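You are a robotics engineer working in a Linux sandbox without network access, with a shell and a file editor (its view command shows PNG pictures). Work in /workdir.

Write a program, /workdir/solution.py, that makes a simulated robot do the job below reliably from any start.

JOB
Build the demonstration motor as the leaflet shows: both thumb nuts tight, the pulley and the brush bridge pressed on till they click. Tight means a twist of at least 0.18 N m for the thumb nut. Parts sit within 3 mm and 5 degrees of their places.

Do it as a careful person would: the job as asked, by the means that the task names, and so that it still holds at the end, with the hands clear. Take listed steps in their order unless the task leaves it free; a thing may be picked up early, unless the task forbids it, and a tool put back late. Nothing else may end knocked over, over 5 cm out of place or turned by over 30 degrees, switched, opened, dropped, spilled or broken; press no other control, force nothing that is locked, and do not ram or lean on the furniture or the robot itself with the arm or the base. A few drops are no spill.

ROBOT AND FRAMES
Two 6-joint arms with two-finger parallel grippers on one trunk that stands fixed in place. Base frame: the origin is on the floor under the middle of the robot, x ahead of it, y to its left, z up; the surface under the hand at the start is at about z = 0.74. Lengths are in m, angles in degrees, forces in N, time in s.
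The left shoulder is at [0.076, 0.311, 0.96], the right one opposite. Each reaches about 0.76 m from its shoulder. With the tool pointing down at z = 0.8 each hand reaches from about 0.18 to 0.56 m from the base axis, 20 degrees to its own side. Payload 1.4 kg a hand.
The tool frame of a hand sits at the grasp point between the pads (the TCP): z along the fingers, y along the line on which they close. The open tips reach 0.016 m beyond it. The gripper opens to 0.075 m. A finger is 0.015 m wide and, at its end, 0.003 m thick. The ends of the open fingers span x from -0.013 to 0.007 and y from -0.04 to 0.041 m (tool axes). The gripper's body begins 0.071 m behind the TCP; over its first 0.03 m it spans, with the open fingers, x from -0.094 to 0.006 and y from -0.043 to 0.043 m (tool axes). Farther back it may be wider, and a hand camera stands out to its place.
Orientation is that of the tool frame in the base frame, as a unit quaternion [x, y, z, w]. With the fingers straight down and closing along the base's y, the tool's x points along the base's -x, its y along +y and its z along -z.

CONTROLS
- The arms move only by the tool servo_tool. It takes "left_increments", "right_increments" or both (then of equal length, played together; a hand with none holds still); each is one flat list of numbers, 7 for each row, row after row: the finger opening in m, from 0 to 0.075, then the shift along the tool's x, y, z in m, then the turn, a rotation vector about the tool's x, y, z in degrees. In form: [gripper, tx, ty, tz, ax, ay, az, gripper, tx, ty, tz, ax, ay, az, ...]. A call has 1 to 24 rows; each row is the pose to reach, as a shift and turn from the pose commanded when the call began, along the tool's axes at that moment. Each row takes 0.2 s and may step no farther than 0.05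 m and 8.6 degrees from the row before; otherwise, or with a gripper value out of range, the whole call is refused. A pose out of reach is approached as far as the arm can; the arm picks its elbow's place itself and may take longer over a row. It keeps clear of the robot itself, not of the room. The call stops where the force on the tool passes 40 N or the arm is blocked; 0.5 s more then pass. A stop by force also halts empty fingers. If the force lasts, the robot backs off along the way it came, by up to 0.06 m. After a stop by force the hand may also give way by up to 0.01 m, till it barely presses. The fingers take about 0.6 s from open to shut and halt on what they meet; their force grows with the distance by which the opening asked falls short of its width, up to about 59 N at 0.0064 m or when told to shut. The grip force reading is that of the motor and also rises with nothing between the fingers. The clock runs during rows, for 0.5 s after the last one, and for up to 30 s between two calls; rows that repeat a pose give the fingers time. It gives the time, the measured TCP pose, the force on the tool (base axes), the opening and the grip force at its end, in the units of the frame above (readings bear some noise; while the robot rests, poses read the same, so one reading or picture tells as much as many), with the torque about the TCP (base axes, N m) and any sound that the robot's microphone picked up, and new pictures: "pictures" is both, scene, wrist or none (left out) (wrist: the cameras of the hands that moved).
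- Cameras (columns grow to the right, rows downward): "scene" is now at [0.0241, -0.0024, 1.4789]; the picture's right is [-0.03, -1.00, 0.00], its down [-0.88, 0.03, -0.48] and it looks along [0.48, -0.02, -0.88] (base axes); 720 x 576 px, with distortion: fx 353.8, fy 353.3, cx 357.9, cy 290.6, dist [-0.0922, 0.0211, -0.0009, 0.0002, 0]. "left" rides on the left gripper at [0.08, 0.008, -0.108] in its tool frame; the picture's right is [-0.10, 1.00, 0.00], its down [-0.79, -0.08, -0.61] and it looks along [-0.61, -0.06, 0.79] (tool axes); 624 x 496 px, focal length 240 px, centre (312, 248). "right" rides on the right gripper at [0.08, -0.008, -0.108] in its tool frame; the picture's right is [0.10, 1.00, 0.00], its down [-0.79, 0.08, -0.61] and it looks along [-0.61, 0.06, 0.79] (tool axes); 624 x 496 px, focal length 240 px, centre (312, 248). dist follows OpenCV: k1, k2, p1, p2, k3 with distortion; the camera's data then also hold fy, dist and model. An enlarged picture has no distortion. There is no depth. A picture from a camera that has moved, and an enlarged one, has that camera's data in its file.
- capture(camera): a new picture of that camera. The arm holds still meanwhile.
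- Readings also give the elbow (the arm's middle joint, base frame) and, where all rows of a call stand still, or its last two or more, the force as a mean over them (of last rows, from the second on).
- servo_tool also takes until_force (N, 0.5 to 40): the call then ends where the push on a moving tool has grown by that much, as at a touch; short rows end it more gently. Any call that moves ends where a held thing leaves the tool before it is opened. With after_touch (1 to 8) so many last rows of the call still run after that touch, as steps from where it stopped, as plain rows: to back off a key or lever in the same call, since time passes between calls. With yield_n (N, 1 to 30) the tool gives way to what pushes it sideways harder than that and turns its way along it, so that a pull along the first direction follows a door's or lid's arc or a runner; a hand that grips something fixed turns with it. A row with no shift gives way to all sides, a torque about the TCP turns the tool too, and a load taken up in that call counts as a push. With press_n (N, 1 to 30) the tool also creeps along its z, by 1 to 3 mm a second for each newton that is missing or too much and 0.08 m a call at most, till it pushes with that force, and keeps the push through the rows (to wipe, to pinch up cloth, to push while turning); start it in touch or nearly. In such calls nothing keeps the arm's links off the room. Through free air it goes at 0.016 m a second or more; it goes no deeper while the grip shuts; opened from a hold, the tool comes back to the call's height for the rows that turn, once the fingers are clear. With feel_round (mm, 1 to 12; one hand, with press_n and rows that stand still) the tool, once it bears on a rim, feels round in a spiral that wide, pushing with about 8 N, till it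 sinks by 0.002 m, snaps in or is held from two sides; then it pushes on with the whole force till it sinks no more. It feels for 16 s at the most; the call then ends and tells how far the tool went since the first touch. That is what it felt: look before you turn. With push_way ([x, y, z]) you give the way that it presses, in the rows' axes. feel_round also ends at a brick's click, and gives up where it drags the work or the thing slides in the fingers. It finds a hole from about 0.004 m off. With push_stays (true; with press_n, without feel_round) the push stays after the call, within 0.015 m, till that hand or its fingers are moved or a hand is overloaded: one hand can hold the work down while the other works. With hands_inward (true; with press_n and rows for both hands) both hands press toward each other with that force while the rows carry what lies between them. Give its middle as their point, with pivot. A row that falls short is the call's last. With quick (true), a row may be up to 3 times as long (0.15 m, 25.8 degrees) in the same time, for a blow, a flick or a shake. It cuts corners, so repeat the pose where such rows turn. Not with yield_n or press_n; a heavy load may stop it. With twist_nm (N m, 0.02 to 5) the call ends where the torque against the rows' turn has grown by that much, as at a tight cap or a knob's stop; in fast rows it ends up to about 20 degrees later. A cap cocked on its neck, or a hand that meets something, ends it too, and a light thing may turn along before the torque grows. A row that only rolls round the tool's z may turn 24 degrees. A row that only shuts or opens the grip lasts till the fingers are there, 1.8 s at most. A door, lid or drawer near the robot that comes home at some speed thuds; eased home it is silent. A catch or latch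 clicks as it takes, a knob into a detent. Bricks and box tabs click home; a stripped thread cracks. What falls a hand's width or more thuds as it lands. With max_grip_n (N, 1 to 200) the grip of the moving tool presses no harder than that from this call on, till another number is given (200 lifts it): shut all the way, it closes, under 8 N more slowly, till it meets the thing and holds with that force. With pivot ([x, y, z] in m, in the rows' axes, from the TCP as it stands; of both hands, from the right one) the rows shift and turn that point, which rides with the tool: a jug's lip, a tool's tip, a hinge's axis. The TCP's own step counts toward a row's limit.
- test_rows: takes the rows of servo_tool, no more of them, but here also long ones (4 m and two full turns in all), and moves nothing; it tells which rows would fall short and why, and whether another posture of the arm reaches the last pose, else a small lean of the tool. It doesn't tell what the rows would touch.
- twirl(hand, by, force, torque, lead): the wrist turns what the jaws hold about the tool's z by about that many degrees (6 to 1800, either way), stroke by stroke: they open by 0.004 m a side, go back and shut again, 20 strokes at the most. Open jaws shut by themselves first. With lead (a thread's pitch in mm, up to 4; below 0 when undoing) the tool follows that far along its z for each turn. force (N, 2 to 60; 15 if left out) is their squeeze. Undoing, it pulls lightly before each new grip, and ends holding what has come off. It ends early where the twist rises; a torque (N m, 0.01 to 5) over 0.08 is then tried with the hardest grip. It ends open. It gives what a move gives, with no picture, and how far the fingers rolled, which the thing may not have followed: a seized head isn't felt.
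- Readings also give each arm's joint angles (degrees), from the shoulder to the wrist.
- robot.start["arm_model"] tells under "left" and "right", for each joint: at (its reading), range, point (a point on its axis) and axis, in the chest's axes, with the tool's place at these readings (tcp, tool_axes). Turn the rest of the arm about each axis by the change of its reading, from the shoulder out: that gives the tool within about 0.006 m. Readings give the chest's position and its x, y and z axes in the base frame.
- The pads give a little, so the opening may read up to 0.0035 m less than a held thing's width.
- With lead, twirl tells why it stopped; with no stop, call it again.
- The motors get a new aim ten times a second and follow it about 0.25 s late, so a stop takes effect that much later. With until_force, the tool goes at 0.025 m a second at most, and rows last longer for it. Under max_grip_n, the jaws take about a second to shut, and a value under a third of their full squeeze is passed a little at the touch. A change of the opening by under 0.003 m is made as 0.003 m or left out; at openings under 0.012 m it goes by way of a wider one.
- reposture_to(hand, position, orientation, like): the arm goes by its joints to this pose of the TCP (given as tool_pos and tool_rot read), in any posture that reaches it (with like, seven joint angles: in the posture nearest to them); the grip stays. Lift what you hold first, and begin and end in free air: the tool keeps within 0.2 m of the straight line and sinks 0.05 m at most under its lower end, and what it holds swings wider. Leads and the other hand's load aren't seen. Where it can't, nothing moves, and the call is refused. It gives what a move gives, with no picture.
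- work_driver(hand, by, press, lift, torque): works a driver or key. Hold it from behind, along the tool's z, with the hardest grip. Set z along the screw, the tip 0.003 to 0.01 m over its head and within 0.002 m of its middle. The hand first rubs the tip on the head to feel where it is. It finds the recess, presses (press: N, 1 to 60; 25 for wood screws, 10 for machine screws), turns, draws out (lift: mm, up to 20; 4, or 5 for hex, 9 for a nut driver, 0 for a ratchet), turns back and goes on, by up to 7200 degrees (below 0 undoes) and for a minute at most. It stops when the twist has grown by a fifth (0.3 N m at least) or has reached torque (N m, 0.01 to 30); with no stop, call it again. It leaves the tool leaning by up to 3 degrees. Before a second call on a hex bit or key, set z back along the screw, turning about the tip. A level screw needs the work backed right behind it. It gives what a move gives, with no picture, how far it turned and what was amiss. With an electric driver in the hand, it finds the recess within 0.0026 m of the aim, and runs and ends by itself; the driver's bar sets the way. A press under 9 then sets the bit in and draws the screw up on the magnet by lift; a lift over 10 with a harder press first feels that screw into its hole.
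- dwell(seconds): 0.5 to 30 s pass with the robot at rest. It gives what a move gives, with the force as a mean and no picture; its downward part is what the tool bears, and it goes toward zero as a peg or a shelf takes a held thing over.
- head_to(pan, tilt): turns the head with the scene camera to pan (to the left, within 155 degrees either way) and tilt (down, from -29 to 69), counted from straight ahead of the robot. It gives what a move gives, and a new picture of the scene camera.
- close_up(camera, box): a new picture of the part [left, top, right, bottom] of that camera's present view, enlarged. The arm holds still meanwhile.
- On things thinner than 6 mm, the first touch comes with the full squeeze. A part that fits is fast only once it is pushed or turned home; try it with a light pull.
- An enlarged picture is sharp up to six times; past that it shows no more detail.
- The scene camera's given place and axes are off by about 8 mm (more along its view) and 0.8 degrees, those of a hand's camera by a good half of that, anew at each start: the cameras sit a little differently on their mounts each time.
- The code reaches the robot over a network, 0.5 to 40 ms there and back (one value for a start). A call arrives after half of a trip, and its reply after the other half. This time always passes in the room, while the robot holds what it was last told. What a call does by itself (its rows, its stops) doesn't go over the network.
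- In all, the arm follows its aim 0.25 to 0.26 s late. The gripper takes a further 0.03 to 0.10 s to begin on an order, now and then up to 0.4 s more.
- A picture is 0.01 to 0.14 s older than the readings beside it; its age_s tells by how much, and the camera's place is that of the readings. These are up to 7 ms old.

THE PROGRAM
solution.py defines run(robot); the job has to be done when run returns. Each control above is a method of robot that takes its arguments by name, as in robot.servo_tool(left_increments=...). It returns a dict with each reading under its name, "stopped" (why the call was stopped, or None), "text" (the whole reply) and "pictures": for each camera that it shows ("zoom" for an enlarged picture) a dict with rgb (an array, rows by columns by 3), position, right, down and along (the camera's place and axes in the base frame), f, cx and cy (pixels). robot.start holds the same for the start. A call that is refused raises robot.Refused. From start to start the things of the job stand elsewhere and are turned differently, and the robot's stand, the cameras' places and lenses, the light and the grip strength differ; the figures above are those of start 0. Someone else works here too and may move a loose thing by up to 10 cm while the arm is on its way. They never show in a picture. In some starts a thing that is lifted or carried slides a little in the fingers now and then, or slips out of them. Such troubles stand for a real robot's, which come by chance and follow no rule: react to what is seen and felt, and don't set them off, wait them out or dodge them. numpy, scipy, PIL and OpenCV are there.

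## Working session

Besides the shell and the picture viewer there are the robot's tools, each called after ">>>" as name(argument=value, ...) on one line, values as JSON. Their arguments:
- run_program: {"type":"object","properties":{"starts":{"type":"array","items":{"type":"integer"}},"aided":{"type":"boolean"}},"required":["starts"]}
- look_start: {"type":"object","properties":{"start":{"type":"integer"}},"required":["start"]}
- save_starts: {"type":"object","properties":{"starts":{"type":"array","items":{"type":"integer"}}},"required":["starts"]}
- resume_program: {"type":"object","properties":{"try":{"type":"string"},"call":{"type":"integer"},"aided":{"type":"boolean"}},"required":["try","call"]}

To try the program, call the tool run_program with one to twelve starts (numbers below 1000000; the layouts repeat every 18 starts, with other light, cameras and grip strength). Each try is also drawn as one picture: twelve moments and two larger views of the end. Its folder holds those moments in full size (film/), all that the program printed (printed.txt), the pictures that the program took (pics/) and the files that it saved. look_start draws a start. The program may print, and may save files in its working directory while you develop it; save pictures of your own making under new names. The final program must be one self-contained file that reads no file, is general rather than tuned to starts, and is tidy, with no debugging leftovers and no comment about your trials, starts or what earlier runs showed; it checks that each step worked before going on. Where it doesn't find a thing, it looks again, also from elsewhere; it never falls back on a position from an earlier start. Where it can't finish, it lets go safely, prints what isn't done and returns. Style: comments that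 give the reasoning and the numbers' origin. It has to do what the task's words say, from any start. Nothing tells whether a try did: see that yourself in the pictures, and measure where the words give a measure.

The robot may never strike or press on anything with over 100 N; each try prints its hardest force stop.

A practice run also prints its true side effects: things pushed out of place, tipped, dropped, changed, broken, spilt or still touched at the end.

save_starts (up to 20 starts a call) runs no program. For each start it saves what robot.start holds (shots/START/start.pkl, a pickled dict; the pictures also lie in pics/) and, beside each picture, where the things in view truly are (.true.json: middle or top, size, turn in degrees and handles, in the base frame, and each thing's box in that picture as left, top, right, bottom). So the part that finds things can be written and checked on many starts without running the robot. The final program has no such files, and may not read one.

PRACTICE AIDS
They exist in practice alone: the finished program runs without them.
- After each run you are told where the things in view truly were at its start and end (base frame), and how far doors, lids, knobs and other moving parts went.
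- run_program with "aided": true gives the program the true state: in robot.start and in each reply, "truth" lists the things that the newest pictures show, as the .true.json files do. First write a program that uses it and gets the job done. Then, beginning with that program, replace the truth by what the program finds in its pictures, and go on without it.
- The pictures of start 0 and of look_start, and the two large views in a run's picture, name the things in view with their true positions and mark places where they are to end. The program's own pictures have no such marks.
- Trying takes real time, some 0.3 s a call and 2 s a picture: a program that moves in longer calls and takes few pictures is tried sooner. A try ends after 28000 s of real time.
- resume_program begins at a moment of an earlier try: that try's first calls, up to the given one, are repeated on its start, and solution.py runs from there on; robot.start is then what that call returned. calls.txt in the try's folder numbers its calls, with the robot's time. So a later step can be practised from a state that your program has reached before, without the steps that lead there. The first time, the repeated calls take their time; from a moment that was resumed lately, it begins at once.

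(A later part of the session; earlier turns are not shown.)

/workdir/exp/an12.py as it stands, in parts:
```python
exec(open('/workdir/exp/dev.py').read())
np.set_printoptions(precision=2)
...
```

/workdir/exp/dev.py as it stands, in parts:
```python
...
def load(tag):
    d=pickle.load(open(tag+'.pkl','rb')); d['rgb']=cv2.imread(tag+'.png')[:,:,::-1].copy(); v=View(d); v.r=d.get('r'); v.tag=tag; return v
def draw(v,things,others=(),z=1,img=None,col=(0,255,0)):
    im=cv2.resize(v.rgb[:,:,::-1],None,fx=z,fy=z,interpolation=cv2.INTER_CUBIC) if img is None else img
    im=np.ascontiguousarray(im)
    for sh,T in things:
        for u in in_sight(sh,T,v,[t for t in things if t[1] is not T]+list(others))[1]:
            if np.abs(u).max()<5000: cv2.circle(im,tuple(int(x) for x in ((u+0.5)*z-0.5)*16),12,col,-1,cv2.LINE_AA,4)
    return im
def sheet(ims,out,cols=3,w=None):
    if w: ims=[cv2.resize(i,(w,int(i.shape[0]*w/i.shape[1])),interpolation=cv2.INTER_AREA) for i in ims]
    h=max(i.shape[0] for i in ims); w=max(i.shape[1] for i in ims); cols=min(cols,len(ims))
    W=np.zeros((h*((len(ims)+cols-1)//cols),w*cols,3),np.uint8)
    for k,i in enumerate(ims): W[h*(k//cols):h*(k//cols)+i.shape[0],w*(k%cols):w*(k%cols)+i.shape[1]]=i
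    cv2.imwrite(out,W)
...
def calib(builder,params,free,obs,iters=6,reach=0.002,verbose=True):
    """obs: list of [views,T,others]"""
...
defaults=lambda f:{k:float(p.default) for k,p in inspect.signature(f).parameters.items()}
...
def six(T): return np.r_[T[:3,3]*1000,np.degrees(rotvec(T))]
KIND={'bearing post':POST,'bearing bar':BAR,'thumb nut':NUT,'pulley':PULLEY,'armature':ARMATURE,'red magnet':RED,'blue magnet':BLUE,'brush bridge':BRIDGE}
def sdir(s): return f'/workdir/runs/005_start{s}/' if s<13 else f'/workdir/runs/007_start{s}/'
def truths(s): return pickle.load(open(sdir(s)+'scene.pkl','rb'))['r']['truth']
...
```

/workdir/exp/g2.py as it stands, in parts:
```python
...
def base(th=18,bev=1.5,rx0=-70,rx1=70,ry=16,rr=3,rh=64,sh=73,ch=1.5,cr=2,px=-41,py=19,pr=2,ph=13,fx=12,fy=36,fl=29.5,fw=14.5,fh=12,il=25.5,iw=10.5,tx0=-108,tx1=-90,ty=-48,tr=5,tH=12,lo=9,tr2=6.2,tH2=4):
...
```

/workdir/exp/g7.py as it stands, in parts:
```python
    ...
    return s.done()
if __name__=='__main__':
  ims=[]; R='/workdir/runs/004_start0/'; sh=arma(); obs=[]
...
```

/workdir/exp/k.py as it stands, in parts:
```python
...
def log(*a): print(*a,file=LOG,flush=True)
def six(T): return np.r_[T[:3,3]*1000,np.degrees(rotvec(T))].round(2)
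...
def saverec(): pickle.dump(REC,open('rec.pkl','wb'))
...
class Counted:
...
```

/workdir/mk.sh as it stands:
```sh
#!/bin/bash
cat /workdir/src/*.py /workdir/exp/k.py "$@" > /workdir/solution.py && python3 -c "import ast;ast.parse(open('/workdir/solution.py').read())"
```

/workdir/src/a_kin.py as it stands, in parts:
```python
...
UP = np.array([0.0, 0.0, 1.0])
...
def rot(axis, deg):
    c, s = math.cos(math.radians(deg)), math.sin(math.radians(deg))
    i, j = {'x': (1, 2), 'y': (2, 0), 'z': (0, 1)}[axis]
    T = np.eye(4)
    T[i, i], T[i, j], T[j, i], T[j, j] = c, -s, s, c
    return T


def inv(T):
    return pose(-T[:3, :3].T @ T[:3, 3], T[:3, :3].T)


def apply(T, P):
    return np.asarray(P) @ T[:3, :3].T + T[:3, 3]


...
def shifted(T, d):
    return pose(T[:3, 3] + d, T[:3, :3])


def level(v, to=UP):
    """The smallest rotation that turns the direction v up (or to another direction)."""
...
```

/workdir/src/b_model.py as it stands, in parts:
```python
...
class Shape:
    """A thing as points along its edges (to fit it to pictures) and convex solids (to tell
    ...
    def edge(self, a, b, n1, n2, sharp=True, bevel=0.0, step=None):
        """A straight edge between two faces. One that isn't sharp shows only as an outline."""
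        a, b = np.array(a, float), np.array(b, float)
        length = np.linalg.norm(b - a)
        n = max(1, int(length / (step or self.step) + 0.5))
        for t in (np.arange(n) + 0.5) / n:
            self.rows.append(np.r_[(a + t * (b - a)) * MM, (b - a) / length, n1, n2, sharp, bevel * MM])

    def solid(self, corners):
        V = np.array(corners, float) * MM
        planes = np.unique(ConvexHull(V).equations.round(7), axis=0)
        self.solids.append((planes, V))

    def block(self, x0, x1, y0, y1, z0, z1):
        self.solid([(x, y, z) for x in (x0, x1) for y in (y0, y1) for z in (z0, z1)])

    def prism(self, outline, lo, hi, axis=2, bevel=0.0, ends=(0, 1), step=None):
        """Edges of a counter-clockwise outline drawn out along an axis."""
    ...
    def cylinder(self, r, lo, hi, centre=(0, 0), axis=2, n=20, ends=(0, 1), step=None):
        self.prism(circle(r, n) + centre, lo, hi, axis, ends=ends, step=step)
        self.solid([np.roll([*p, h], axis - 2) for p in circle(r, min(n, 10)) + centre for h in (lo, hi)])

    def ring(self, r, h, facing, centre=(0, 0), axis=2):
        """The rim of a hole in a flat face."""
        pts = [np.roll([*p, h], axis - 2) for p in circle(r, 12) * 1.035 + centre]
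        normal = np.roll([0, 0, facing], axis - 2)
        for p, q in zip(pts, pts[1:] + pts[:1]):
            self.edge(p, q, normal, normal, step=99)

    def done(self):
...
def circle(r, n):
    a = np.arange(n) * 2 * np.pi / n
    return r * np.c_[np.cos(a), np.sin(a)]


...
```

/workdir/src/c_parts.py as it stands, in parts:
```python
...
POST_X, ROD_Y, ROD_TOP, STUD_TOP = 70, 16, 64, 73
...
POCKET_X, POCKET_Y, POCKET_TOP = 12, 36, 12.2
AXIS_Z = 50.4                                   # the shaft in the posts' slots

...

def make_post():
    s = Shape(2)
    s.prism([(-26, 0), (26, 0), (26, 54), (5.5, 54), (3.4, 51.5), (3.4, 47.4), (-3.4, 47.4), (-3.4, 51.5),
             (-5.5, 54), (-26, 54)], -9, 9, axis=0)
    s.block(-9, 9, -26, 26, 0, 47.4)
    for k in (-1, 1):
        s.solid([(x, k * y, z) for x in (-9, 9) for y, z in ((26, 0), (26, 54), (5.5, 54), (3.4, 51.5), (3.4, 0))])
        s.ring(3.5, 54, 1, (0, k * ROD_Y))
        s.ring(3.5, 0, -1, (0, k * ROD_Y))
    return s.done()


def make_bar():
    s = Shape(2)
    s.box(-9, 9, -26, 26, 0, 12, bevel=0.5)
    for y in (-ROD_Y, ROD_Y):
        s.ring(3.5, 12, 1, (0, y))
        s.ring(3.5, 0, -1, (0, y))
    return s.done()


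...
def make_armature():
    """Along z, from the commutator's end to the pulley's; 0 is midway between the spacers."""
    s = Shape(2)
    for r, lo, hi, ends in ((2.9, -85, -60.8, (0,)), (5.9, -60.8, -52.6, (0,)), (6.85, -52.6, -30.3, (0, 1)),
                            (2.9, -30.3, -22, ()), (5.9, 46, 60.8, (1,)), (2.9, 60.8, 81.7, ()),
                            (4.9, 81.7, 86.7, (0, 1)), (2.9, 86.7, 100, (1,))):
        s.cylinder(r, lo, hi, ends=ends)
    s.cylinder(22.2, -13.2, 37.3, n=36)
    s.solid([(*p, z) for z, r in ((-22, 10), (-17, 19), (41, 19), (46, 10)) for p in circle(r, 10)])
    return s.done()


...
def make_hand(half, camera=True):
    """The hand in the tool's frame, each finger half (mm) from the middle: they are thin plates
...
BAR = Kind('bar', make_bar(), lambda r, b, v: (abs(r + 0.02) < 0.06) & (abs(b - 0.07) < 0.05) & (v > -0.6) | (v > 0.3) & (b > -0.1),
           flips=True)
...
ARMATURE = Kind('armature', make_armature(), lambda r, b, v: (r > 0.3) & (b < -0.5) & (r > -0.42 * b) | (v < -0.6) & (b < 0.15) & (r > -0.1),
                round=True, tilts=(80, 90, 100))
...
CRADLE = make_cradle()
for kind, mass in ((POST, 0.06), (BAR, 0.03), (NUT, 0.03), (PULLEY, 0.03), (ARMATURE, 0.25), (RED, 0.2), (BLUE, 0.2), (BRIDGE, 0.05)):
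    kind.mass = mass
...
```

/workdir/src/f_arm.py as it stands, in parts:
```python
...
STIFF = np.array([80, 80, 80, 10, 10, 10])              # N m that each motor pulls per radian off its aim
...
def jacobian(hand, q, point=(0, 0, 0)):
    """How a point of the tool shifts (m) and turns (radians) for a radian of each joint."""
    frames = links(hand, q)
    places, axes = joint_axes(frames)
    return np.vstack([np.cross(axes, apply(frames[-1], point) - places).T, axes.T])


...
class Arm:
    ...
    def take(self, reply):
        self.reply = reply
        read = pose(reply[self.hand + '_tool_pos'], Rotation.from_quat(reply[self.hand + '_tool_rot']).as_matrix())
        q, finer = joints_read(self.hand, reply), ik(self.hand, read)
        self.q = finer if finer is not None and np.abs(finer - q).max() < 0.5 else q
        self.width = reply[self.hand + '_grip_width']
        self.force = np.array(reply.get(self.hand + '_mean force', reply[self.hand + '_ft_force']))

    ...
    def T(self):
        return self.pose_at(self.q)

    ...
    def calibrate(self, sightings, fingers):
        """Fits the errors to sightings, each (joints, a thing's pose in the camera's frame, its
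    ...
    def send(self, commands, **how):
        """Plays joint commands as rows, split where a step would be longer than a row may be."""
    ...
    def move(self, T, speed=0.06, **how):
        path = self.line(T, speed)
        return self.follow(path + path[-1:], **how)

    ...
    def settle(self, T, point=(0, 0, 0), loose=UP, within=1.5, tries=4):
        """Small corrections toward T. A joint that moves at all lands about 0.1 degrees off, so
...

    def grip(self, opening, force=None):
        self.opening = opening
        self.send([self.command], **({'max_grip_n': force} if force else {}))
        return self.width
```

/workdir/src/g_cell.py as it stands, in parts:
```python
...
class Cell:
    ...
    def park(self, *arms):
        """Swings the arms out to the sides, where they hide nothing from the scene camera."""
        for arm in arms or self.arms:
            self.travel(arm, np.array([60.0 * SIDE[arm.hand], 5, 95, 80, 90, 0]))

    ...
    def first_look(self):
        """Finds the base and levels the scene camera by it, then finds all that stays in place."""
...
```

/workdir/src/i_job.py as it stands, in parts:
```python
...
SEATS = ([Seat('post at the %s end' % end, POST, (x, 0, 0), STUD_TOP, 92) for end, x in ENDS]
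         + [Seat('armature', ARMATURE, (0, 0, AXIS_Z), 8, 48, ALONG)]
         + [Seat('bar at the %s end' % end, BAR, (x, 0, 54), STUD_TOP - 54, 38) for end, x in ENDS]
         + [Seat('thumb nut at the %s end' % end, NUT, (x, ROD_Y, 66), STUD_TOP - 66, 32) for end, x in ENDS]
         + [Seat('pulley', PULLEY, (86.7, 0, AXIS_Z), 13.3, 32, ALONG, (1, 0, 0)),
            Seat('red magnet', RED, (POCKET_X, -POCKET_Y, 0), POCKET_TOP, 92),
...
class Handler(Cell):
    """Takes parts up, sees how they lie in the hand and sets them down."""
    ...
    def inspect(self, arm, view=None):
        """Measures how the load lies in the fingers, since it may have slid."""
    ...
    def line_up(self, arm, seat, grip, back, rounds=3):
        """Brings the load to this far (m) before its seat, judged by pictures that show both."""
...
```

View /tmp/a.png

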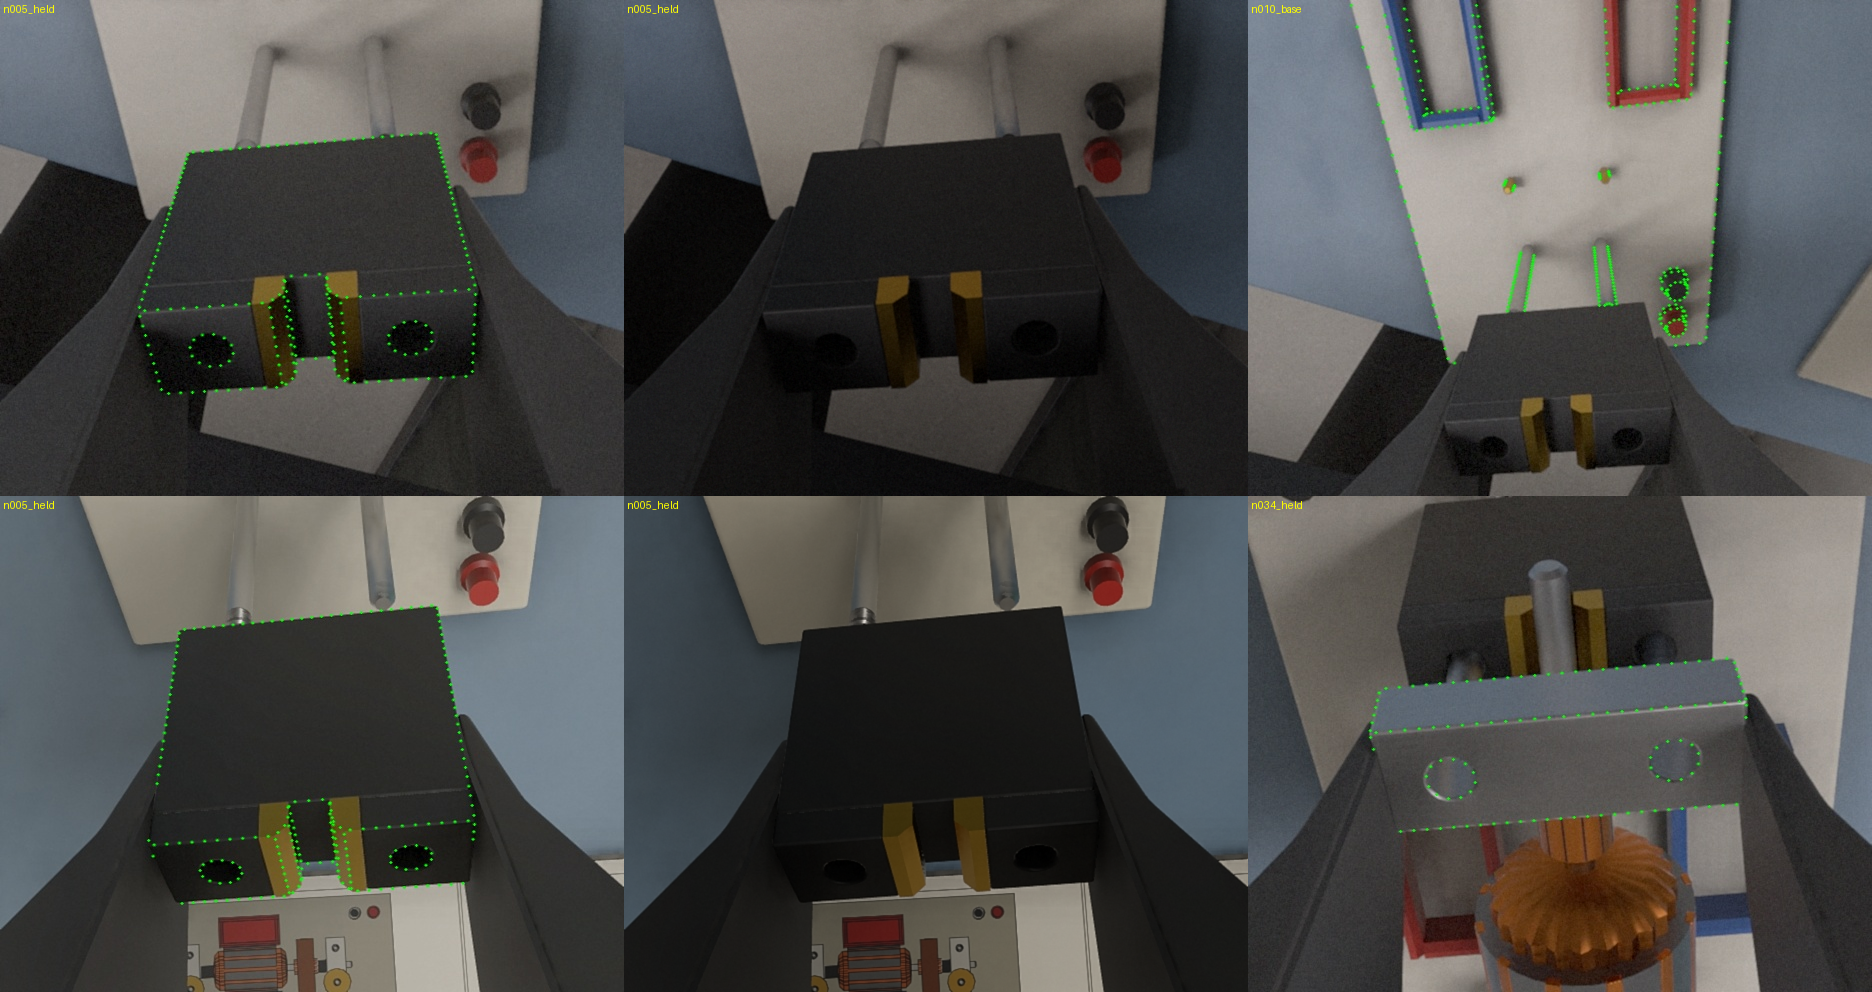

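```bash
cd /workdir && cat > exp/c1.py <<'E'
exec(open('/workdir/exp/dev.py').read())
def obs_of(name,runs,kinds=('held','sight')):
    out=[]
    for r in runs:
        for f in sorted(glob.glob(f'runs/{r}/n*.pkl')):
            d=pickle.load(open(f,'rb'))
            if d['r']['name']==name and any(k in f for k in kinds) and d['r']['things'][0] is not None:
                v=load(f[:-4]); T=v.r['things']
                out.append([[v],T[0],[(make_hand(W[name]/2,False),np.eye(4))] if 'held' in f else []])
    return out
W={'post':51.5,'bar':51.3,'armature':43.5,'nut':25,'pulley':33.5,'bridge':51.5,'red magnet':49.5,'blue magnet':49.5}
def post(w=26,t=9,h=54,ch=5.5,sl=3.4,cz=51.5,fl=47.4,br=7.5,r=3.5,bev=0.3):
    s = Shape(2)
    s.prism([(-w, 0), (w, 0), (w, h), (ch, h), (sl, cz), (sl, fl), (-sl, fl), (-sl, cz), (-ch, h), (-w, h)], -t, t, axis=0,bevel=0)
    s.block(-t, t, -w, w, 0, fl)
    for k in (-1, 1):
        s.solid([(x, k * y, z) for x in (-t, t) for y, z in ((w, 0), (w, h), (ch, h), (sl, cz), (sl, 0))])
        s.ring(r, h, 1, (0, k * ROD_Y)); s.ring(r, 0, -1, (0, k * ROD_Y))
        s.edge((-t,k*br,h),(t,k*br,h),UP,UP)
        for x in (-1,1):
            s.edge((x*t,k*br,fl),(x*t,k*br,h),(x,0,0),(x,0,0)); s.edge((x*t,k*br,fl),(x*t,k*sl,fl),(x,0,0),(x,0,0))
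    return s.done()
if __name__=='__main__':
    o=obs_of('post',['012_start0','012_start4'])
    print(len(o)); p=calib(post,defaults(post),['t','h','ch','sl','cz','fl','br','r'],o[::2],iters=6)
    sh=post(**p); sheet([draw(x[0][0],[(sh,x[1])],x[2]) for x in o[::2][:6]],'/tmp/a.png',3)
E
python3 exp/c1.py
```

```text
22
5 sup 0.86 t=8.90 h=53.54 ch=5.64 sl=3.34 cz=51.43 fl=46.79 br=8.17 r=3.55
```

```bash
cd /workdir && cat > exp/c2.py <<'E'
exec(open('/workdir/exp/c1.py').read().split("if __name__")[0])
def arm_(a=-85,b=-60.8,c=-52.6,d=-30.3,e=-13.2,f=37.3,g=60.8,h=81.7,i=86.7,j=100,r1=2.9,r2=5.9,r3=6.85,r4=22.2,r5=4.9):
    s = Shape(2)
    for r, lo, hi, ends in ((r1, a, b, (0,)), (r2, b, c, (0,)), (r3, c, d, (0, 1)),
                            (r1, d, -22, ()), (r2, 46, g, (1,)), (r1, g, h, ()),
                            (r5, h, i, (0, 1)), (r1, i, j, (1,))):
        s.cylinder(r, lo, hi, ends=ends)
    s.cylinder(r4, e, f, n=36)
    s.solid([(*p, z) for z, r in ((-22, 10), (-17, 19), (41, 19), (46, 10)) for p in circle(r, 10)])
    return s.done()
o=obs_of('armature',['012_start0','012_start4'])
for r,ns in (('012_start0',['after_2']),('012_start4',['after_2'])): pass
p=defaults(arm_); sh=arm_()
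print(len(o)); p=calib(arm_,p,['a','b','c','d','e','f','h','i','j','r1','r2','r3','r5'],o,iters=6)
sh=arm_(**p); sheet([draw(x[0][0],[(sh,x[1])],x[2]) for x in [o[0],o[2],o[6],o[8]]],'/tmp/a.png',2)
for t in truths(3): print(t['name'],t['size'],t['centre'])
E
python3 exp/c2.py
```

```text
13
5 sup 0.84 a=-84.93 b=-60.82 c=-52.63 d=-30.56 e=-13.32 f=37.54 h=81.83 i=86.91 j=99.45 r1=2.95 r2=5.95 r3=7.04 r5=4.93
motor base [0.25, 0.13, 0.091] [0.386, -0.101, 0.785]
bearing post [0.018, 0.052, 0.054] [0.49, 0.14, 0.773]
bearing bar [0.018, 0.052, 0.012] [0.293, 0.257, 0.751]
bearing post [0.018, 0.052, 0.054] [0.57, 0.103, 0.771]
bearing bar [0.018, 0.052, 0.012] [0.391, 0.163, 0.752]
armature [0.044, 0.044, 0.185] [0.351, -0.362, 0.776]
red magnet [0.05, 0.02, 0.07] [0.509, -0.316, 0.781]
blue magnet [0.05, 0.02, 0.07] [0.383, -0.447, 0.781]
thumb nut [0.026, 0.026, 0.015] [0.289, 0.167, 0.753]
thumb nut [0.026, 0.026, 0.015] [0.527, 0.23, 0.753]
pulley [0.034, 0.034, 0.015] [0.451, -0.515, 0.753]
brush bridge [0.016, 0.052, 0.08] [0.507, -0.383, 0.754]
armature board [0.23, 0.26, 0.039] [0.416, -0.388, 0.759]
```

View /tmp/a.png

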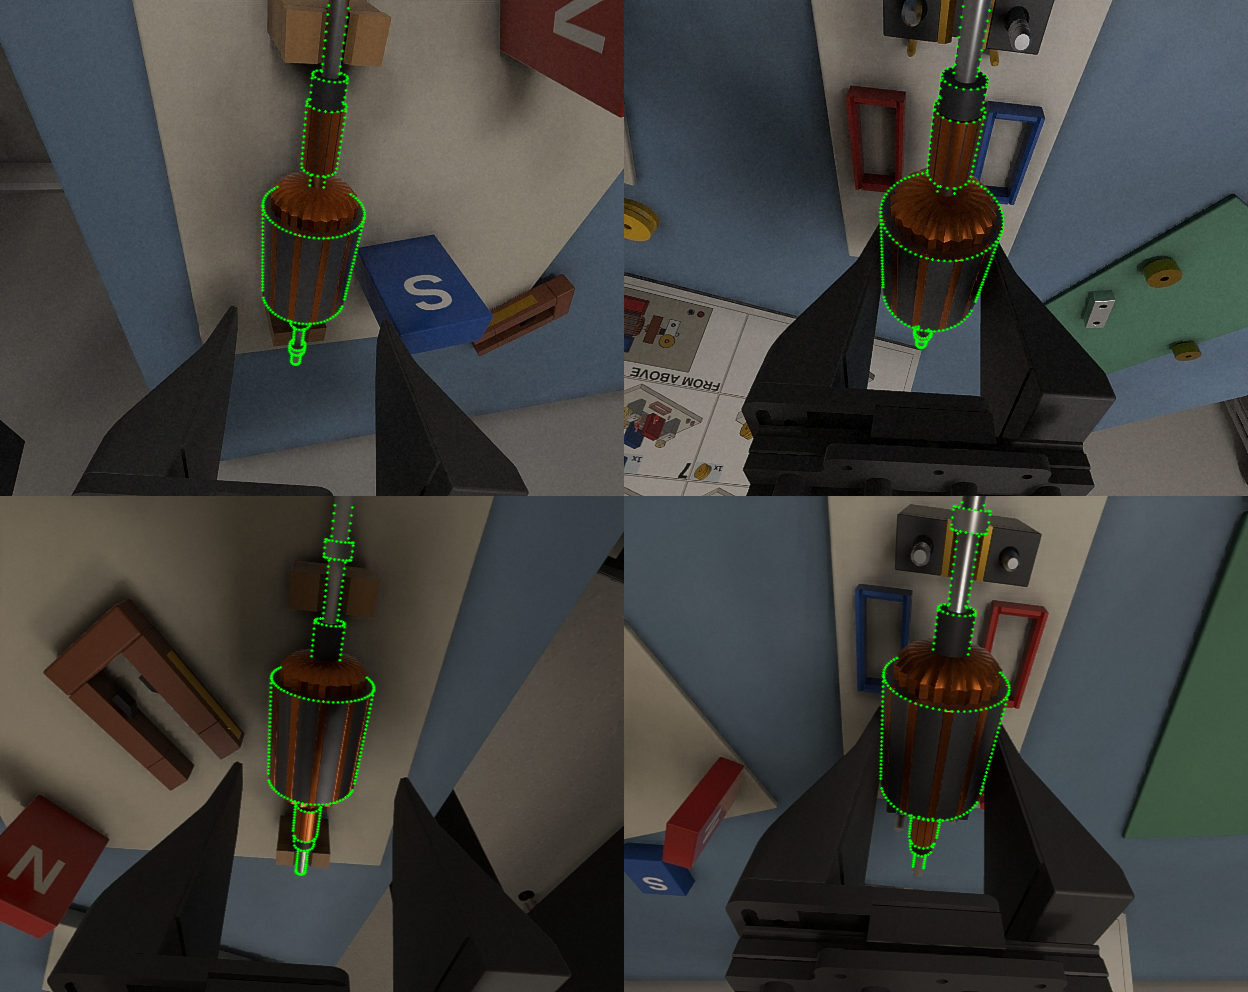

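```bash
cd /workdir && python3 - <<'E'
import re
p='src/c_parts.py'; s=open(p).read()
old=s[s.index("def make_post():"):s.index("def make_bar():")]
new='''def make_post():
    s = Shape(2)
    half = [(26, 0), (26, POST_TOP), (5.6, POST_TOP), (3.35, 51.4), (3.35, 47)]
    s.prism(half + [(-y, z) for y, z in half[::-1]], -8.9, 8.9, axis=0)
    s.block(-9, 9, -26, 26, 0, 47)
    for k in (-1, 1):
        s.solid([(x, k * y, z) for x in (-9, 9) for y, z in half[:4] + [(3.35, 0)]])
        s.ring(3.5, POST_TOP, 1, (0, k * ROD_Y))
        s.ring(3.5, 0, -1, (0, k * ROD_Y))
        s.edge((-9, k * 8.2, POST_TOP), (9, k * 8.2, POST_TOP), UP, UP)         # where the brass ends
        for x in (-1, 1):
            s.edge((8.9 * x, k * 8.2, 47), (8.9 * x, k * 8.2, POST_TOP), (x, 0, 0), (x, 0, 0))
            s.edge((8.9 * x, k * 8.2, 47), (8.9 * x, k * 3.35, 47), (x, 0, 0), (x, 0, 0))
    return s.done()


'''
s=s.replace(old,new).replace("AXIS_Z = 50.4                                   # the shaft in the posts' slots","POST_TOP, AXIS_Z = 53.6, 50                     # a post's height, and the shaft's in its slot")
s=s.replace("((2.9, -85, -60.8, (0,)), (5.9, -60.8, -52.6, (0,)), (6.85, -52.6, -30.3, (0, 1)),\n                            (2.9, -30.3, -22, ()), (5.9, 46, 60.8, (1,)), (2.9, 60.8, 81.7, ()),\n                            (4.9, 81.7, 86.7, (0, 1)), (2.9, 86.7, 100, (1,)))",
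"((2.95, -85, -60.8, (0,)), (5.95, -60.8, -52.6, (0,)), (7, -52.6, -30.5, (0, 1)),\n                            (2.95, -30.5, -22, ()), (5.95, 46, 60.8, (1,)), (2.95, 60.8, 81.8, ()),\n                            (4.95, 81.8, 86.9, (0, 1)), (2.95, 86.9, 99.5, (1,)))").replace("22.2, -13.2, 37.3","22.2, -13.3, 37.5")
s=s.replace("(ARMATURE, 0.25)","(ARMATURE, 0.36)").replace("(BAR, 0.03)","(BAR, 0.025)")
open(p,'w').write(s)
p='src/i_job.py'; s=open(p).read()
s=s.replace("BAR, (x, 0, 54), STUD_TOP - 54","BAR, (x, 0, POST_TOP), STUD_TOP - POST_TOP").replace("(x, ROD_Y, 66), STUD_TOP - 66","(x, ROD_Y, POST_TOP + 12), STUD_TOP - POST_TOP - 12").replace("(86.7, 0, AXIS_Z), 13.3","(86.9, 0, AXIS_Z), 13.1")
open(p,'w').write(s)
p='src/f_arm.py'; s=open(p).read()
s=s.replace('''    def grip(self, opening, force=None):''','''    def wiggle(self, point, out, force, torque, rows=12):
        """Keeps its push while a sideways force (N) circles at a point of the tool and a torque
        (N m) swings about the direction out. Both are pairs: how strong they begin and end."""
        J, centre, commands = jacobian(self.hand, self.q, point), self.command, []
        u, v, _ = level(out)
        for i, (f, m) in enumerate(zip(np.linspace(*force, rows), np.linspace(*torque, rows))):
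            wrench = np.r_[f * (math.cos(i * np.pi / 3) * u + math.sin(i * np.pi / 3) * v), m * math.cos(i * np.pi / 2) * out]
            commands.append(centre + np.degrees(wrench @ J / STIFF))
        return self.send(commands + [centre])

    def grip(self, opening, force=None):''')
open(p,'w').write(s)
E
cat > exp/e11.py <<'E'
def run(robot):
    c=Handler(Counted(robot)); c.first_look(); arm=c.arms[0]; c.calibrate(arm,4); c.park(arm); c.arms=[arm]
    B=c.world.base.T; seat=min(SEATS[:2],key=lambda s:np.linalg.norm(apply(B,s.T[:3,3])[:2]-(0.06,0.3)))
    arm,part,g,G,out=take(c,seat); rng=np.random.default_rng(int(abs(robot.start['right_tool_pos'][0])*1e4))
    for trial in range(16):
        mode=trial%2; G,out=c.line_up(arm,seat,g,seat.entry+0.004,1); nose=apply(arm.grasp,(0,0,0))
        a=rng.uniform(0,6.3); d=rng.uniform(0.0015,0.003)*np.array([np.cos(a),np.sin(a),0]); yaw=rng.uniform(-2,2)
        S=G@arm.grasp; H=shifted(S@rot('z',yaw),d)@inv(arm.grasp)
        err=lambda: six(inv(S)@arm.T@arm.grasp)[[0,1,2,5]].round(1)
        left=lambda: (apply(arm.T,nose)-S[:3,3])@out
        arm.settle(shifted(H,(seat.entry+0.004)*out),nose,out); log('T',trial,'mode',mode,'off',err()); k=0
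        while left()>seat.entry-0.014 and k<5:
            l0=left(); arm.move(shifted(H,(l0-0.006)*out),0.02,learn=False)
            if l0-left()>0.0025: log('  step',err()); continue
            log('  stall',err(),arm.force); l0=left()
            if mode==0:
                for f0,f1 in ((0.3,0.9),(0.9,1.5),(1.5,2.2),(2.2,3)):
                    arm.wiggle(nose,out,(f0,f1),(0.06+0.05*f0,0.06+0.05*f1)); log('  wig',f1,err()); k+=1
                    if l0-left()>0.002: break
                else: break
            else:
                t=arm.reply['time_s']; arm.send([arm.command],press_n=5,feel_round=4,push_way=[float(v) for v in -out@arm.T[:3,:3]]); k+=2
                log('  feel %.1f'%(arm.reply['time_s']-t),err(),arm.reply['stopped'],[l for l in arm.reply['text'].split('\n') if not l.startswith(('left','right','chest','head','time'))])
        log('R',mode,left()<seat.entry-0.014,k)
        while left()<seat.entry+0.002: arm.move(shifted(G,min(left()+0.02,seat.entry+0.012)*out),0.04,learn=False)
    c.inspect(arm); saverec()
E
./mk.sh exp/x.py exp/e11.py
```

```text
(no output)
```

>>> run_program(starts=[0,5,14])

```text
start 0: the program did not end by itself; ended at 20276 s after 17657 calls; force stops 0; side effects: dm post is still touched; picture: runs/014_start0/film.png
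truly, at the start (base frame, m): motor base middle [0.413, -0.038, 0.785], turned 25.0 degrees; bearing post middle [0.325, 0.225, 0.773], turned 40.0 degrees; bearing bar middle [0.572, 0.262, 0.752], turned 141.0 degrees; bearing post middle [0.532, 0.169, 0.773], turned 141.0 degrees; bearing bar middle [0.453, 0.199, 0.752], turned -51.0 degrees; armature middle [0.327, -0.321, 0.776], turned 1.0 degrees; red magnet middle [0.403, -0.223, 0.781], turned -59.0 degrees; blue magnet middle [0.392, -0.351, 0.781], turned 8.0 degrees; thumb nut middle [0.457, 0.347, 0.753], turned 64.0 degrees; thumb nut middle [0.381, 0.19, 0.753], turned -25.0 degrees; pulley middle [0.566, -0.208, 0.747], turned 11.0 degrees; brush bridge middle [0.528, -0.424, 0.752], turned -51.0 degrees; armature board middle [0.397, -0.32, 0.759], turned -89.0 degrees; bearing board middle [0.443, 0.26, 0.743], turned -93.0 degrees
truly, at the end (base frame, m): motor base middle [0.413, -0.038, 0.785], turned 26.0 degrees; bearing post middle [0.352, -0.062, 0.857], turned -154.0 degrees; bearing bar middle [0.572, 0.262, 0.752], turned 141.0 degrees; bearing post middle [0.532, 0.169, 0.773], turned 141.0 degrees; bearing bar middle [0.453, 0.199, 0.752], turned -51.0 degrees; armature middle [0.327, -0.321, 0.776], turned 1.0 degrees; red magnet middle [0.403, -0.223, 0.781], turned -59.0 degrees; blue magnet middle [0.392, -0.351, 0.781], turned 8.0 degrees; thumb nut middle [0.457, 0.347, 0.753], turned 64.0 degrees; thumb nut middle [0.381, 0.19, 0.753], turned -25.0 degrees; pulley middle [0.566, -0.208, 0.747], turned 11.0 degrees; brush bridge middle [0.528, -0.424, 0.752], turned -51.0 degrees; armature board middle [0.397, -0.32, 0.759], turned -89.0 degrees; bearing board middle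 [0.443, 0.26, 0.743], turned -93.0 degrees; motor leaflet middle [0.759, -0.1, 0.873], turned -87.0 degrees

start 5: the program crashed; ended at 8 s after 2 calls; force stops 0; side effects: none; picture: runs/014_start5/film.png
truly, at the start (base frame, m): motor base middle [0.399, 0.042, 0.785], turned -10.0 degrees; bearing post middle [0.308, 0.311, 0.773], turned 116.0 degrees; bearing bar middle [0.376, 0.406, 0.752], turned -170.0 degrees; bearing post middle [0.481, 0.316, 0.773], turned -88.0 degrees; bearing bar middle [0.254, 0.388, 0.751], turned 108.0 degrees; armature middle [0.298, -0.214, 0.776], turned 8.0 degrees; red magnet middle [0.379, -0.362, 0.75], turned 27.0 degrees; blue magnet middle [0.447, -0.187, 0.781], turned -3.0 degrees; thumb nut middle [0.507, 0.44, 0.751], turned 33.0 degrees; thumb nut middle [0.274, 0.257, 0.753], turned 89.0 degrees; pulley middle [0.244, -0.287, 0.753], turned -157.0 degrees; brush bridge middle [0.492, -0.254, 0.754], turned -21.0 degrees; bearing board middle [0.395, 0.322, 0.743], turned -84.0 degrees; armature board middle [0.367, -0.205, 0.759], turned -83.0 degrees; motor leaflet middle [0.708, 0.089, 0.873], turned -79.0 degrees
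truly, at the end (base frame, m): motor base middle [0.399, 0.042, 0.785], turned -10.0 degrees; bearing post middle [0.308, 0.311, 0.773], turned 116.0 degrees; bearing bar middle [0.376, 0.406, 0.752], turned -170.0 degrees; bearing post middle [0.481, 0.316, 0.773], turned -88.0 degrees; bearing bar middle [0.254, 0.388, 0.751], turned 108.0 degrees; armature middle [0.298, -0.214, 0.776], turned 8.0 degrees; red magnet middle [0.379, -0.362, 0.75], turned 27.0 degrees; blue magnet middle [0.447, -0.187, 0.781], turned -3.0 degrees; thumb nut middle [0.507, 0.44, 0.751], turned 33.0 degrees; thumb nut middle [0.274, 0.257, 0.753], turned 89.0 degrees; pulley middle [0.244, -0.287, 0.753], turned -157.0 degrees; brush bridge middle [0.492, -0.254, 0.754], turned -21.0 degrees; armature board middle [0.367, -0.205, 0.759], turned -83.0 degrees; bearing board middle [0.395, 0.322, 0.743], turned -84.0 degrees
Traceback (most recent call last):
  File "solution.py", line 1719, in run
    c=Handler(Counted(robot)); c.first_look(); arm=c.arms[0]; c.calibrate(arm,4); c.park(arm); c.arms=[arm]
                               ~~~~~~~~~~~~^^
  File "solution.py", line 1282, in first_look
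    self.park()
    ~~~~~~~~~^^
  File "solution.py", line 1263, in park
    self.travel(arm, np.array([60.0 * SIDE[arm.hand], 5, 95, 80, 90, 0]))
    ~~~~~~~~~~~^^^^^^^^^^^^^^^^^^^^^^^^^^^^^^^^^^^^^^^^^^^^^^^^^^^^^^^^^^
  File "solution.py", line 1258, in travel
    raise Trouble('the %s arm was stopped on its way' % arm.hand)
<run_path>.Trouble: the right arm was stopped on its way

start 14: the program ran to its end; ended at 598 s after 348 calls; force stops 0; side effects: dm post is still touched; picture: runs/014_start14/film.png
truly, at the start (base frame, m): motor base middle [0.387, 0.024, 0.785], turned 1.0 degrees; bearing post middle [0.374, 0.156, 0.773], turned 50.0 degrees; bearing bar middle [0.424, 0.351, 0.751], turned -47.0 degrees; bearing post middle [0.591, 0.231, 0.752], turned -5.0 degrees; bearing bar middle [0.297, 0.14, 0.746], turned -98.0 degrees; armature middle [0.361, -0.3, 0.776], turned 2.0 degrees; red magnet middle [0.308, -0.188, 0.781], turned 79.0 degrees; blue magnet middle [0.532, -0.302, 0.781], turned 150.0 degrees; thumb nut middle [0.384, 0.273, 0.753], turned 27.0 degrees; thumb nut middle [0.314, 0.235, 0.753], turned -31.0 degrees; pulley middle [0.477, -0.418, 0.752], turned -154.0 degrees; brush bridge middle [0.472, -0.208, 0.754], turned 117.0 degrees; bearing board middle [0.431, 0.241, 0.743], turned -95.0 degrees; armature board middle [0.431, -0.297, 0.759], turned -88.0 degrees
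truly, at the end (base frame, m): motor base middle [0.387, 0.024, 0.785], turned 1.0 degrees; bearing post middle [0.323, 0.02, 0.866], turned 1.0 degrees; bearing bar middle [0.424, 0.351, 0.751], turned -47.0 degrees; bearing post middle [0.591, 0.231, 0.752], turned -5.0 degrees; bearing bar middle [0.297, 0.14, 0.746], turned -98.0 degrees; armature middle [0.361, -0.3, 0.776], turned 2.0 degrees; red magnet middle [0.308, -0.188, 0.781], turned 79.0 degrees; blue magnet middle [0.532, -0.302, 0.781], turned 150.0 degrees; thumb nut middle [0.384, 0.273, 0.753], turned 27.0 degrees; thumb nut middle [0.314, 0.235, 0.753], turned -31.0 degrees; pulley middle [0.477, -0.418, 0.752], turned -154.0 degrees; brush bridge middle [0.472, -0.208, 0.754], turned 117.0 degrees; bearing board middle [0.431, 0.241, 0.743], turned -95.0 degrees; armature board middle [0.431, -0.297, 0.759], turned -88.0 degrees; motor leaflet middle [0.755, 0.027, 0.873], turned -102.0 degrees
```

```bash
cd /workdir; for s in 0 14; do echo == $s; grep -v "^n0\|^line\|^cal\|^left" runs/014_start$s/log.txt | sed 's/  */ /g' | cut -c1-220 | head -150; done; cat runs/014_start5/calls.txt
```

```text
== 0
PLAN post at the commutator end left 2.55 15 0.052000000000000005 0.068 0.068 cpu 0.1
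pick left post lean 15 w 51.5/52.0 [ 0.34 -0.26 0.97 -0.09 -0.01 -0.11]
lift [-0.9 0.6 -1. ] [ 0.3 0.93 0.45 -0.34 -0.39 0.22] None
T 0 mode 0 off [-0.5 -3.4 76.2 1.6]
 step [-0.5 -1. 72.6 2.1]
 stall [-0.6 -0.9 72.5 2.1] [-0.1 -0.6 1.9]
 wig 0.9 [-0.1 -0.4 67.9 1.6]
 step [ 0.1 0. 63.8 2. ]
 step [ 0.1 0.2 60.7 1.9]
 step [-0.3 -0.3 56.5 1.8]
R 0 True 1
T 1 mode 1 off [ 1.6 2.4 76.1 1.7]
 stall [ 2.8 1.2 73.9 1.7] [ 0.2 0.2 -0.4]
 feel 7.0 [-3. -0.6 63.4 1.3] stopped in row 1 (left hand): it sank and bears again, or is held from two sides; the commanded pose is now the measured one ['the left tool went since the first touch: [0.0024, 0.003, -0.00
 step [ 0.6 0.6 58.6 1.4]
R 1 True 2
T 2 mode 0 off [ 1.4 1.3 76.5 -0.4]
 step [ 1.4 1.3 72.4 -0.8]
 step [ 1.6 1.2 69.2 -0.8]
 step [ 1. 0.2 63.4 -0.7]
 stall [ 0.5 0.9 62.4 -0.8] [-0.6 -0.4 1.2]
 wig 0.9 [ 0.1 0.9 62.3 -1.1]
 wig 1.5 [-0.1 1. 62.5 -1.2]
 wig 2.2 [ 0.6 0.5 59.4 -1.2]
 step [ 0.5 1. 55.5 -0.5]
R 0 True 3
T 3 mode 1 off [-0.8 -2. 76.5 -1.5]
 step [-0.9 -2.3 72.2 -1.9]
 stall [-1. -2.4 71.6 -1.8] [-0.7 -1.3 2.6]
 feel 17.0 [-2.4 -1.8 71.5 -2.2] None ['the left tool went since the first touch: [0.0003, 0.0002, 0.0006]']
 stall [-2.4 -1.7 70.7 -1.4] [-1.2 0.4 6.7]
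 feel 16.8 [ 4.4 -0.2 57.4 0.1] None ['the left tool went since the first touch: [-0.0025, -0.0041, -0.0139]']
R 1 True 4
T 4 mode 0 off [ 4.2 -2.4 75. -1.4]
 step [ 5.3 -0.4 71.6 -1.4]
 stall [ 2.8 -1. 70.9 -1.7] [-1.3 -1.3 5. ]
 wig 0.9 [ 2.4 -0.5 71.2 -2.1]
 wig 1.5 [ 0.9 0.1 71.6 -2.2]
 wig 2.2 [ 0.5 1. 65.9 -2. ]
 step [ 1.5 0.1 62.6 -1.3]
 stall [ 1.5 0.2 62.4 -1.6] [-0.1 -1.5 3.1]
 wig 0.9 [ 0.9 0.7 60.7 -1.9]
 wig 1.5 [ 0.6 0.8 58.3 -1.9]
R 0 True 5
T 5 mode 1 off [ 4.1 -3.2 74.4 1.3]
 step [ 2.2 -0.6 71.6 1.4]
 stall [ 4.1 -0.2 71.6 1.1] [-1. -1. 2.9]
 feel 9.9 [-1.2 0.4 -0.4 0.3] stopped in row 1 (left hand): it sank and bears again, or is held from two sides; the commanded pose is now the measured one ['the left tool went since the first touch: [0.0041, 0.0011, -0.0
R 1 True 2
T 6 mode 0 off [ 2.4 -1.2 78.6 -1.6]
 step [-0.8 -2.6 74. -0.7]
 stall [-0.4 -2.7 71.8 -1. ] [-0.1 -0.2 3.1]
 wig 0.9 [-0.7 -0.6 71.7 -1.8]
 wig 1.5 [-1.8 1.7 71.9 -1.9]
 wig 2.2 [-2.3 1.9 72.2 -1.8]
 wig 3 [-2.6 3.6 72.2 -2.2]
R 0 False 4
T 7 mode 1 off [-2.1 0.4 77.4 -1.4]
 step [-2.9 -0.6 72.3 -1.5]
 stall [-3. -0.6 72.1 -1.5] [-1.8 -2.6 8.7]
 feel 16.7 [-0.8 -0.9 71.9 -2. ] None ['the left tool went since the first touch: [0.0001, 0.001, 0.0003]']
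 stall [-3.2 -1.3 70.9 -1.4] [-1.8 1.4 9.3]
 feel 13.8 [ 2.7 2.2 17.9 -0.8] stopped in row 1 (left hand): it sank and bears again, or is held from two sides; the commanded pose is now the measured one ['the left tool went since the first touch: [-0.003, -0.0031, -
R 1 True 4
T 8 mode 0 off [-1.9 -1.5 76.7 -0.4]
 step [-3. -3.6 71.8 -0.4]
 stall [-1.7 -3.4 71.5 -0.7] [-1. -1.2 4.8]
 wig 0.9 [-2.4 -3.4 71.5 -1. ]
 wig 1.5 [-1.6 -1.4 71.6 -1.4]
 wig 2.2 [-3.2 1.2 71.8 -1.3]
 wig 3 [-6.1 2.5 71.9 -1.4]
R 0 False 4
T 9 mode 1 off [-0.8 1.6 82.4 -0.8]
 step [ 0.9 2.6 74.6 -0.9]
 stall [-0.7 3.1 72.5 -1.1] [ 0.7 -1.2 2.5]
 feel 16.9 [-3.4 3.2 71.9 -1.1] None ['the left tool went since the first touch: [0.0009, 0.0003, 0.0004]']
 stall [-3.6 3.1 70.6 -1.2] [-2.6 1. 7.8]
 feel 16.7 [-3.1 2.2 71.1 -0.9] None ['the left tool went since the first touch: [0.0001, 0.0002, -0.0003]']
 stall [-2.4 2.4 71.4 -0.9] [-0.7 -1.5 7.8]
 feel 16.8 [-3.2 2.7 71.8 -1.3] None ['the left tool went since the first touch: [0.0, 0.0004, 0.0003]']
R 1 False 6
== 14
PLAN post at the commutator end left 2.67 0 0.052000000000000005 0.068 0.068 cpu 0.1
pick left post lean 0 w 51.6/52.0 [-0.32 -0.05 -0.71 -0.09 0.01 0.07]
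lift [ 0.6 0.1 -1. ] [0.42 0.88 0.22 0.11 0.35 0.2 ] None
T 0 mode 0 off [-1.3 -1.6 77.1 0. ]
 step [-1.5 -2.3 72.1 0.5]
 stall [-1.5 -2.2 71.7 0.4] [1. 0.2 5.7]
 wig 0.9 [-1.5 -1.9 71.8 0.1]
 wig 1.5 [-0.2 -1.1 71.8 0.2]
 wig 2.2 [-3.5 -0.5 71.4 0. ]
 wig 3 [-4.8 -2.4 72. -0.1]
R 0 False 4
T 1 mode 1 off [ 1.6 0.4 74.4 -0.4]
 step [ 0.3 -0.1 68.3 -0.5]
 step [ 0.6 -0.3 62. -0.5]
 step [ 0.8 -0.1 57.2 -0.3]
R 1 True 0
T 2 mode 0 off [-2.3 -0.5 77.4 -0.2]
 step [-0.7 -1.2 71.8 -0.7]
 step [-1. -1.2 65.9 -0.7]
 step [-1. -1.2 62.4 -0.7]
 stall [-1. -1.2 62.1 -0.7] [ 1.5 -1.4 5.9]
 wig 0.9 [-1. -1.1 62. -0.4]
 wig 1.5 [-0.9 -0.9 51.6 -0.1]
R 0 True 2
T 3 mode 1 off [ 1.1 -1. 77.3 0.9]
 step [ 0.9 -2.6 73.4 0.8]
 step [ 2. -0.4 68.1 0.9]
 step [-0.1 -1.1 62.4 0.6]
 step [ 0.8 -0.1 57.3 1. ]
R 1 True 0
T 4 mode 0 off [-2.2 -0.9 79. 0.6]
 step [-1.3 -0.5 75. 0.4]
 step [-1.4 -1.1 71.6 0.3]
 stall [-1.4 -1.1 71.4 0.3] [ 2.2 -1.6 6.3]
 wig 0.9 [-1.7 -1.3 71.4 0.3]
 wig 1.5 [-1.8 -1.4 71.6 0.4]
 wig 2.2 [-3.9 -4.3 71.6 0.2]
 wig 3 [-8.2 -0.4 71.6 0. ]
R 0 False 4
T 5 mode 1 off [-0.5 2.6 79.6 0.1]
 step [-1.2 3. 71.8 0.1]
 stall [-1.1 2.9 71.4 0.1] [ 0.6 -0.2 6. ]
 feel 16.7 [-2.8 2.1 71.1 -0.4] None ['the left tool went since the first touch: [0.0002, 0.0004, 0.0002]']
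 stall [-2.4 1.9 70.5 0.1] [-0.8 2.4 11. ]
 feel 16.7 [-1.3 2.9 71.1 0.6] None ['the left tool went since the first touch: [0.0008, 0.0005, 0.0]']
 stall [-2.2 2.6 70.4 0.3] [ 1.2 -1.6 13.4]
 feel 16.7 [-0.3 4.9 70.8 -0.8] None ['the left tool went since the first touch: [0.0002, 0.0003, -0.0002]']
R 1 False 6
T 6 mode 0 off [-1.2 1.9 74.6 -0.8]
 step [-0.3 0.6 58. -1.2]
R 0 True 0
T 7 mode 1 off [-1.2 1.7 74. 0.9]
 step [ 1.7 0.6 68.2 1.1]
 step [ 0.6 -0.4 62.3 0.6]
 stall [ 0.2 -1.3 62.3 0.6] [ 1.8 -1.7 6.6]
 feel 12.2 [ 1.3 0. 38. 0.8] stopped in row 1 (left hand): it sank and bears again, or is held from two sides; the commanded pose is now the measured one ['the left tool went since the first touch: [0.0003, 0.0018, -0.02
R 1 True 2
T 8 mode 0 off [-1.6 -1.7 76.2 -0.7]
 step [-1.7 -2.5 72.3 -0.7]
 stall [-1.4 -2.2 71.3 -0.7] [0.5 0.2 3.7]
 wig 0.9 [-1.3 -2. 71.4 -0.7]
 wig 1.5 [-1.5 -2.4 71.7 -0.8]
 wig 2.2 [-4.7 -2. 71.6 -0.6]
 wig 3 [ 1.1 -11. 65.6 -0.7]
 step [ -0.7 -10.2 62.1 -0.6]
 stall [ -0.1 -10.6 61.9 -0.6] [ 0.1 -1.9 2.6]
 wig 0.9 [ -0.5 -10.4 62.3 -1. ]
 wig 1.5 [ -0.7 -10.4 62.1 -0.9]
 wig 2.2 [ -2.2 -11. 62. -1. ]
 wig 3 [ -4.4 -10. 62. -1. ]
R 0 False 8
T 9 mode 1 off [ 1.3 1.4 76.1 0.9]
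 step [ 0.3 -0.2 69.8 0.9]
 step [ 2.2 0.4 62.9 0.9]
 stall [ 2. 0.3 62.1 1.1] [ 0.9 -1.1 5.4]
 feel 11.7 [-1. -2.1 -0.2 0.5] stopped in row 1 (left hand): it sank and bears again, or is held from two sides; the commanded pose is now the measured one ['the left tool went since the first touch: [-0.0005, -0.0005, -
R 1 True 2
T 10 mode 0 off [ 1.4 -0.3 73.8 1.7]
 step [ 1.4 -0.8 67.2 1.8]
 step [ 1.5 0.3 60.8 1.9]
 step [ 0.1 -1.2 54.5 1.7]
R 0 True 0
T 11 mode 1 off [ 1.4 -1.2 74.4 -0.3]
 step [ 3. -2.6 70.9 -0.1]
 stall [ 2. -4.2 71. -0.3] [-0.6 0.4 5.3]
 feel 16.7 [ 2.5 -2.9 70.7 -0.1] None ['the left tool went since the first touch: [0.0004, 0.0005, 0.0001]']
 stall [ 1.6 -4. 70.7 -0.5] [1. 0.1 8.6]
 feel 16.8 [ 3.6 -1. 70.2 -0.4] None ['the left tool went since the first touch: [0.0002, 0.0002, -0.0003]']
 stall [ 1.7 -3.3 70.6 -0.8] [ 1.8 -0.4 7.9]
 feel 16.8 [ 2.8 -2.7 70.8 -0. ] None ['the left tool went since the first touch: [0.0007, 0.0003, 0.0004]']
R 1 False 6
T 12 mode 0 off [ 0.1 1.8 73. 0.1]
 step [ 1. 0.2 59. -0.8]
 step [ 1.7 0.1 52.5 -0.3]
R 0 True 0
T 13 mode 1 off [ 1.4 0.1 76.4 0.3]
 step [ 2.9 -1.5 71.2 -0.3]
 stall [ 3.1 -1.5 72. 0. ] [ 1. -1.3 5. ]
 feel 16.8 [ 2.9 -2. 71.5 0.2] None ['the left tool went since the first touch: [0.0005, 0.0004, 0.0001]']
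 stall [ 1.8 -2.7 70.9 0.6] [0.1 1.5 7.7]
 feel 8.6 [-0.3 -0.4 63. 0.9] stopped in row 1 (left hand): it sank and bears again, or is held from two sides; the commanded pose is now the measured one ['the left tool went since the first touch: [-0.0024, 0.0008, -0.
 stall [-0.2 0.2 62.7 0.6] [ 0.8 -0.5 3.2]
 feel 13.2 [-0.5 -1.6 -0.2 0.5] stopped in row 1 (left hand): it sank and bears again, or is held from two sides; the commanded pose is now the measured one ['the left tool went since the first touch: [0.0001, -0.001, -0
R 1 True 6
T 14 mode 0 off [-2.9 -1.8 76.4 -0.9]
 step [ 0.5 -1.6 71.2 -0.2]
 stall [ 0.2 -2. 71.2 -0.6] [ 1.8 -0.3 5.2]
 wig 0.9 [ 0.2 -1.8 71.1 -0.6]
 wig 1.5 [-1.1 -4.1 71.3 -0.7]
 wig 2.2 [-3.2 -5.6 71.6 -0.8]
 wig 3 [-6.1 -1.9 71.2 -0.5]
R 0 False 4
T 15 mode 1 off [ 2.5 -1.8 74. 0.4]
 step [ 3.8 -3.8 71.2 0.3]
 stall [ 4.9 -3. 71.2 0.4] [ 0.3 -1.7 4.3]
 feel 16.7 [ 3.7 -3.6 70.8 1.4] None ['the left tool went since the first touch: [0.0004, 0.0005, 0.0]']
 stall [ 3.5 -3.6 70.1 0.8] [-1.2 0.5 7.9]
 feel 16.7 [ 5.4 -1.9 70.4 0.4] None ['the left tool went since the first touch: [0.0005, 0.0001, -0.0004]']
 stall [ 4.9 -2.3 71.2 0.3] [ 0.7 -0.8 5.7]
 feel 16.7 [ 5.9 -2.5 70.9 0.5] None ['the left tool went since the first touch: [0.0006, 0.0004, 0.0003]']
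R 1 False 6
1 3.8 s servo_tool
2 8.0 s servo_tool
```

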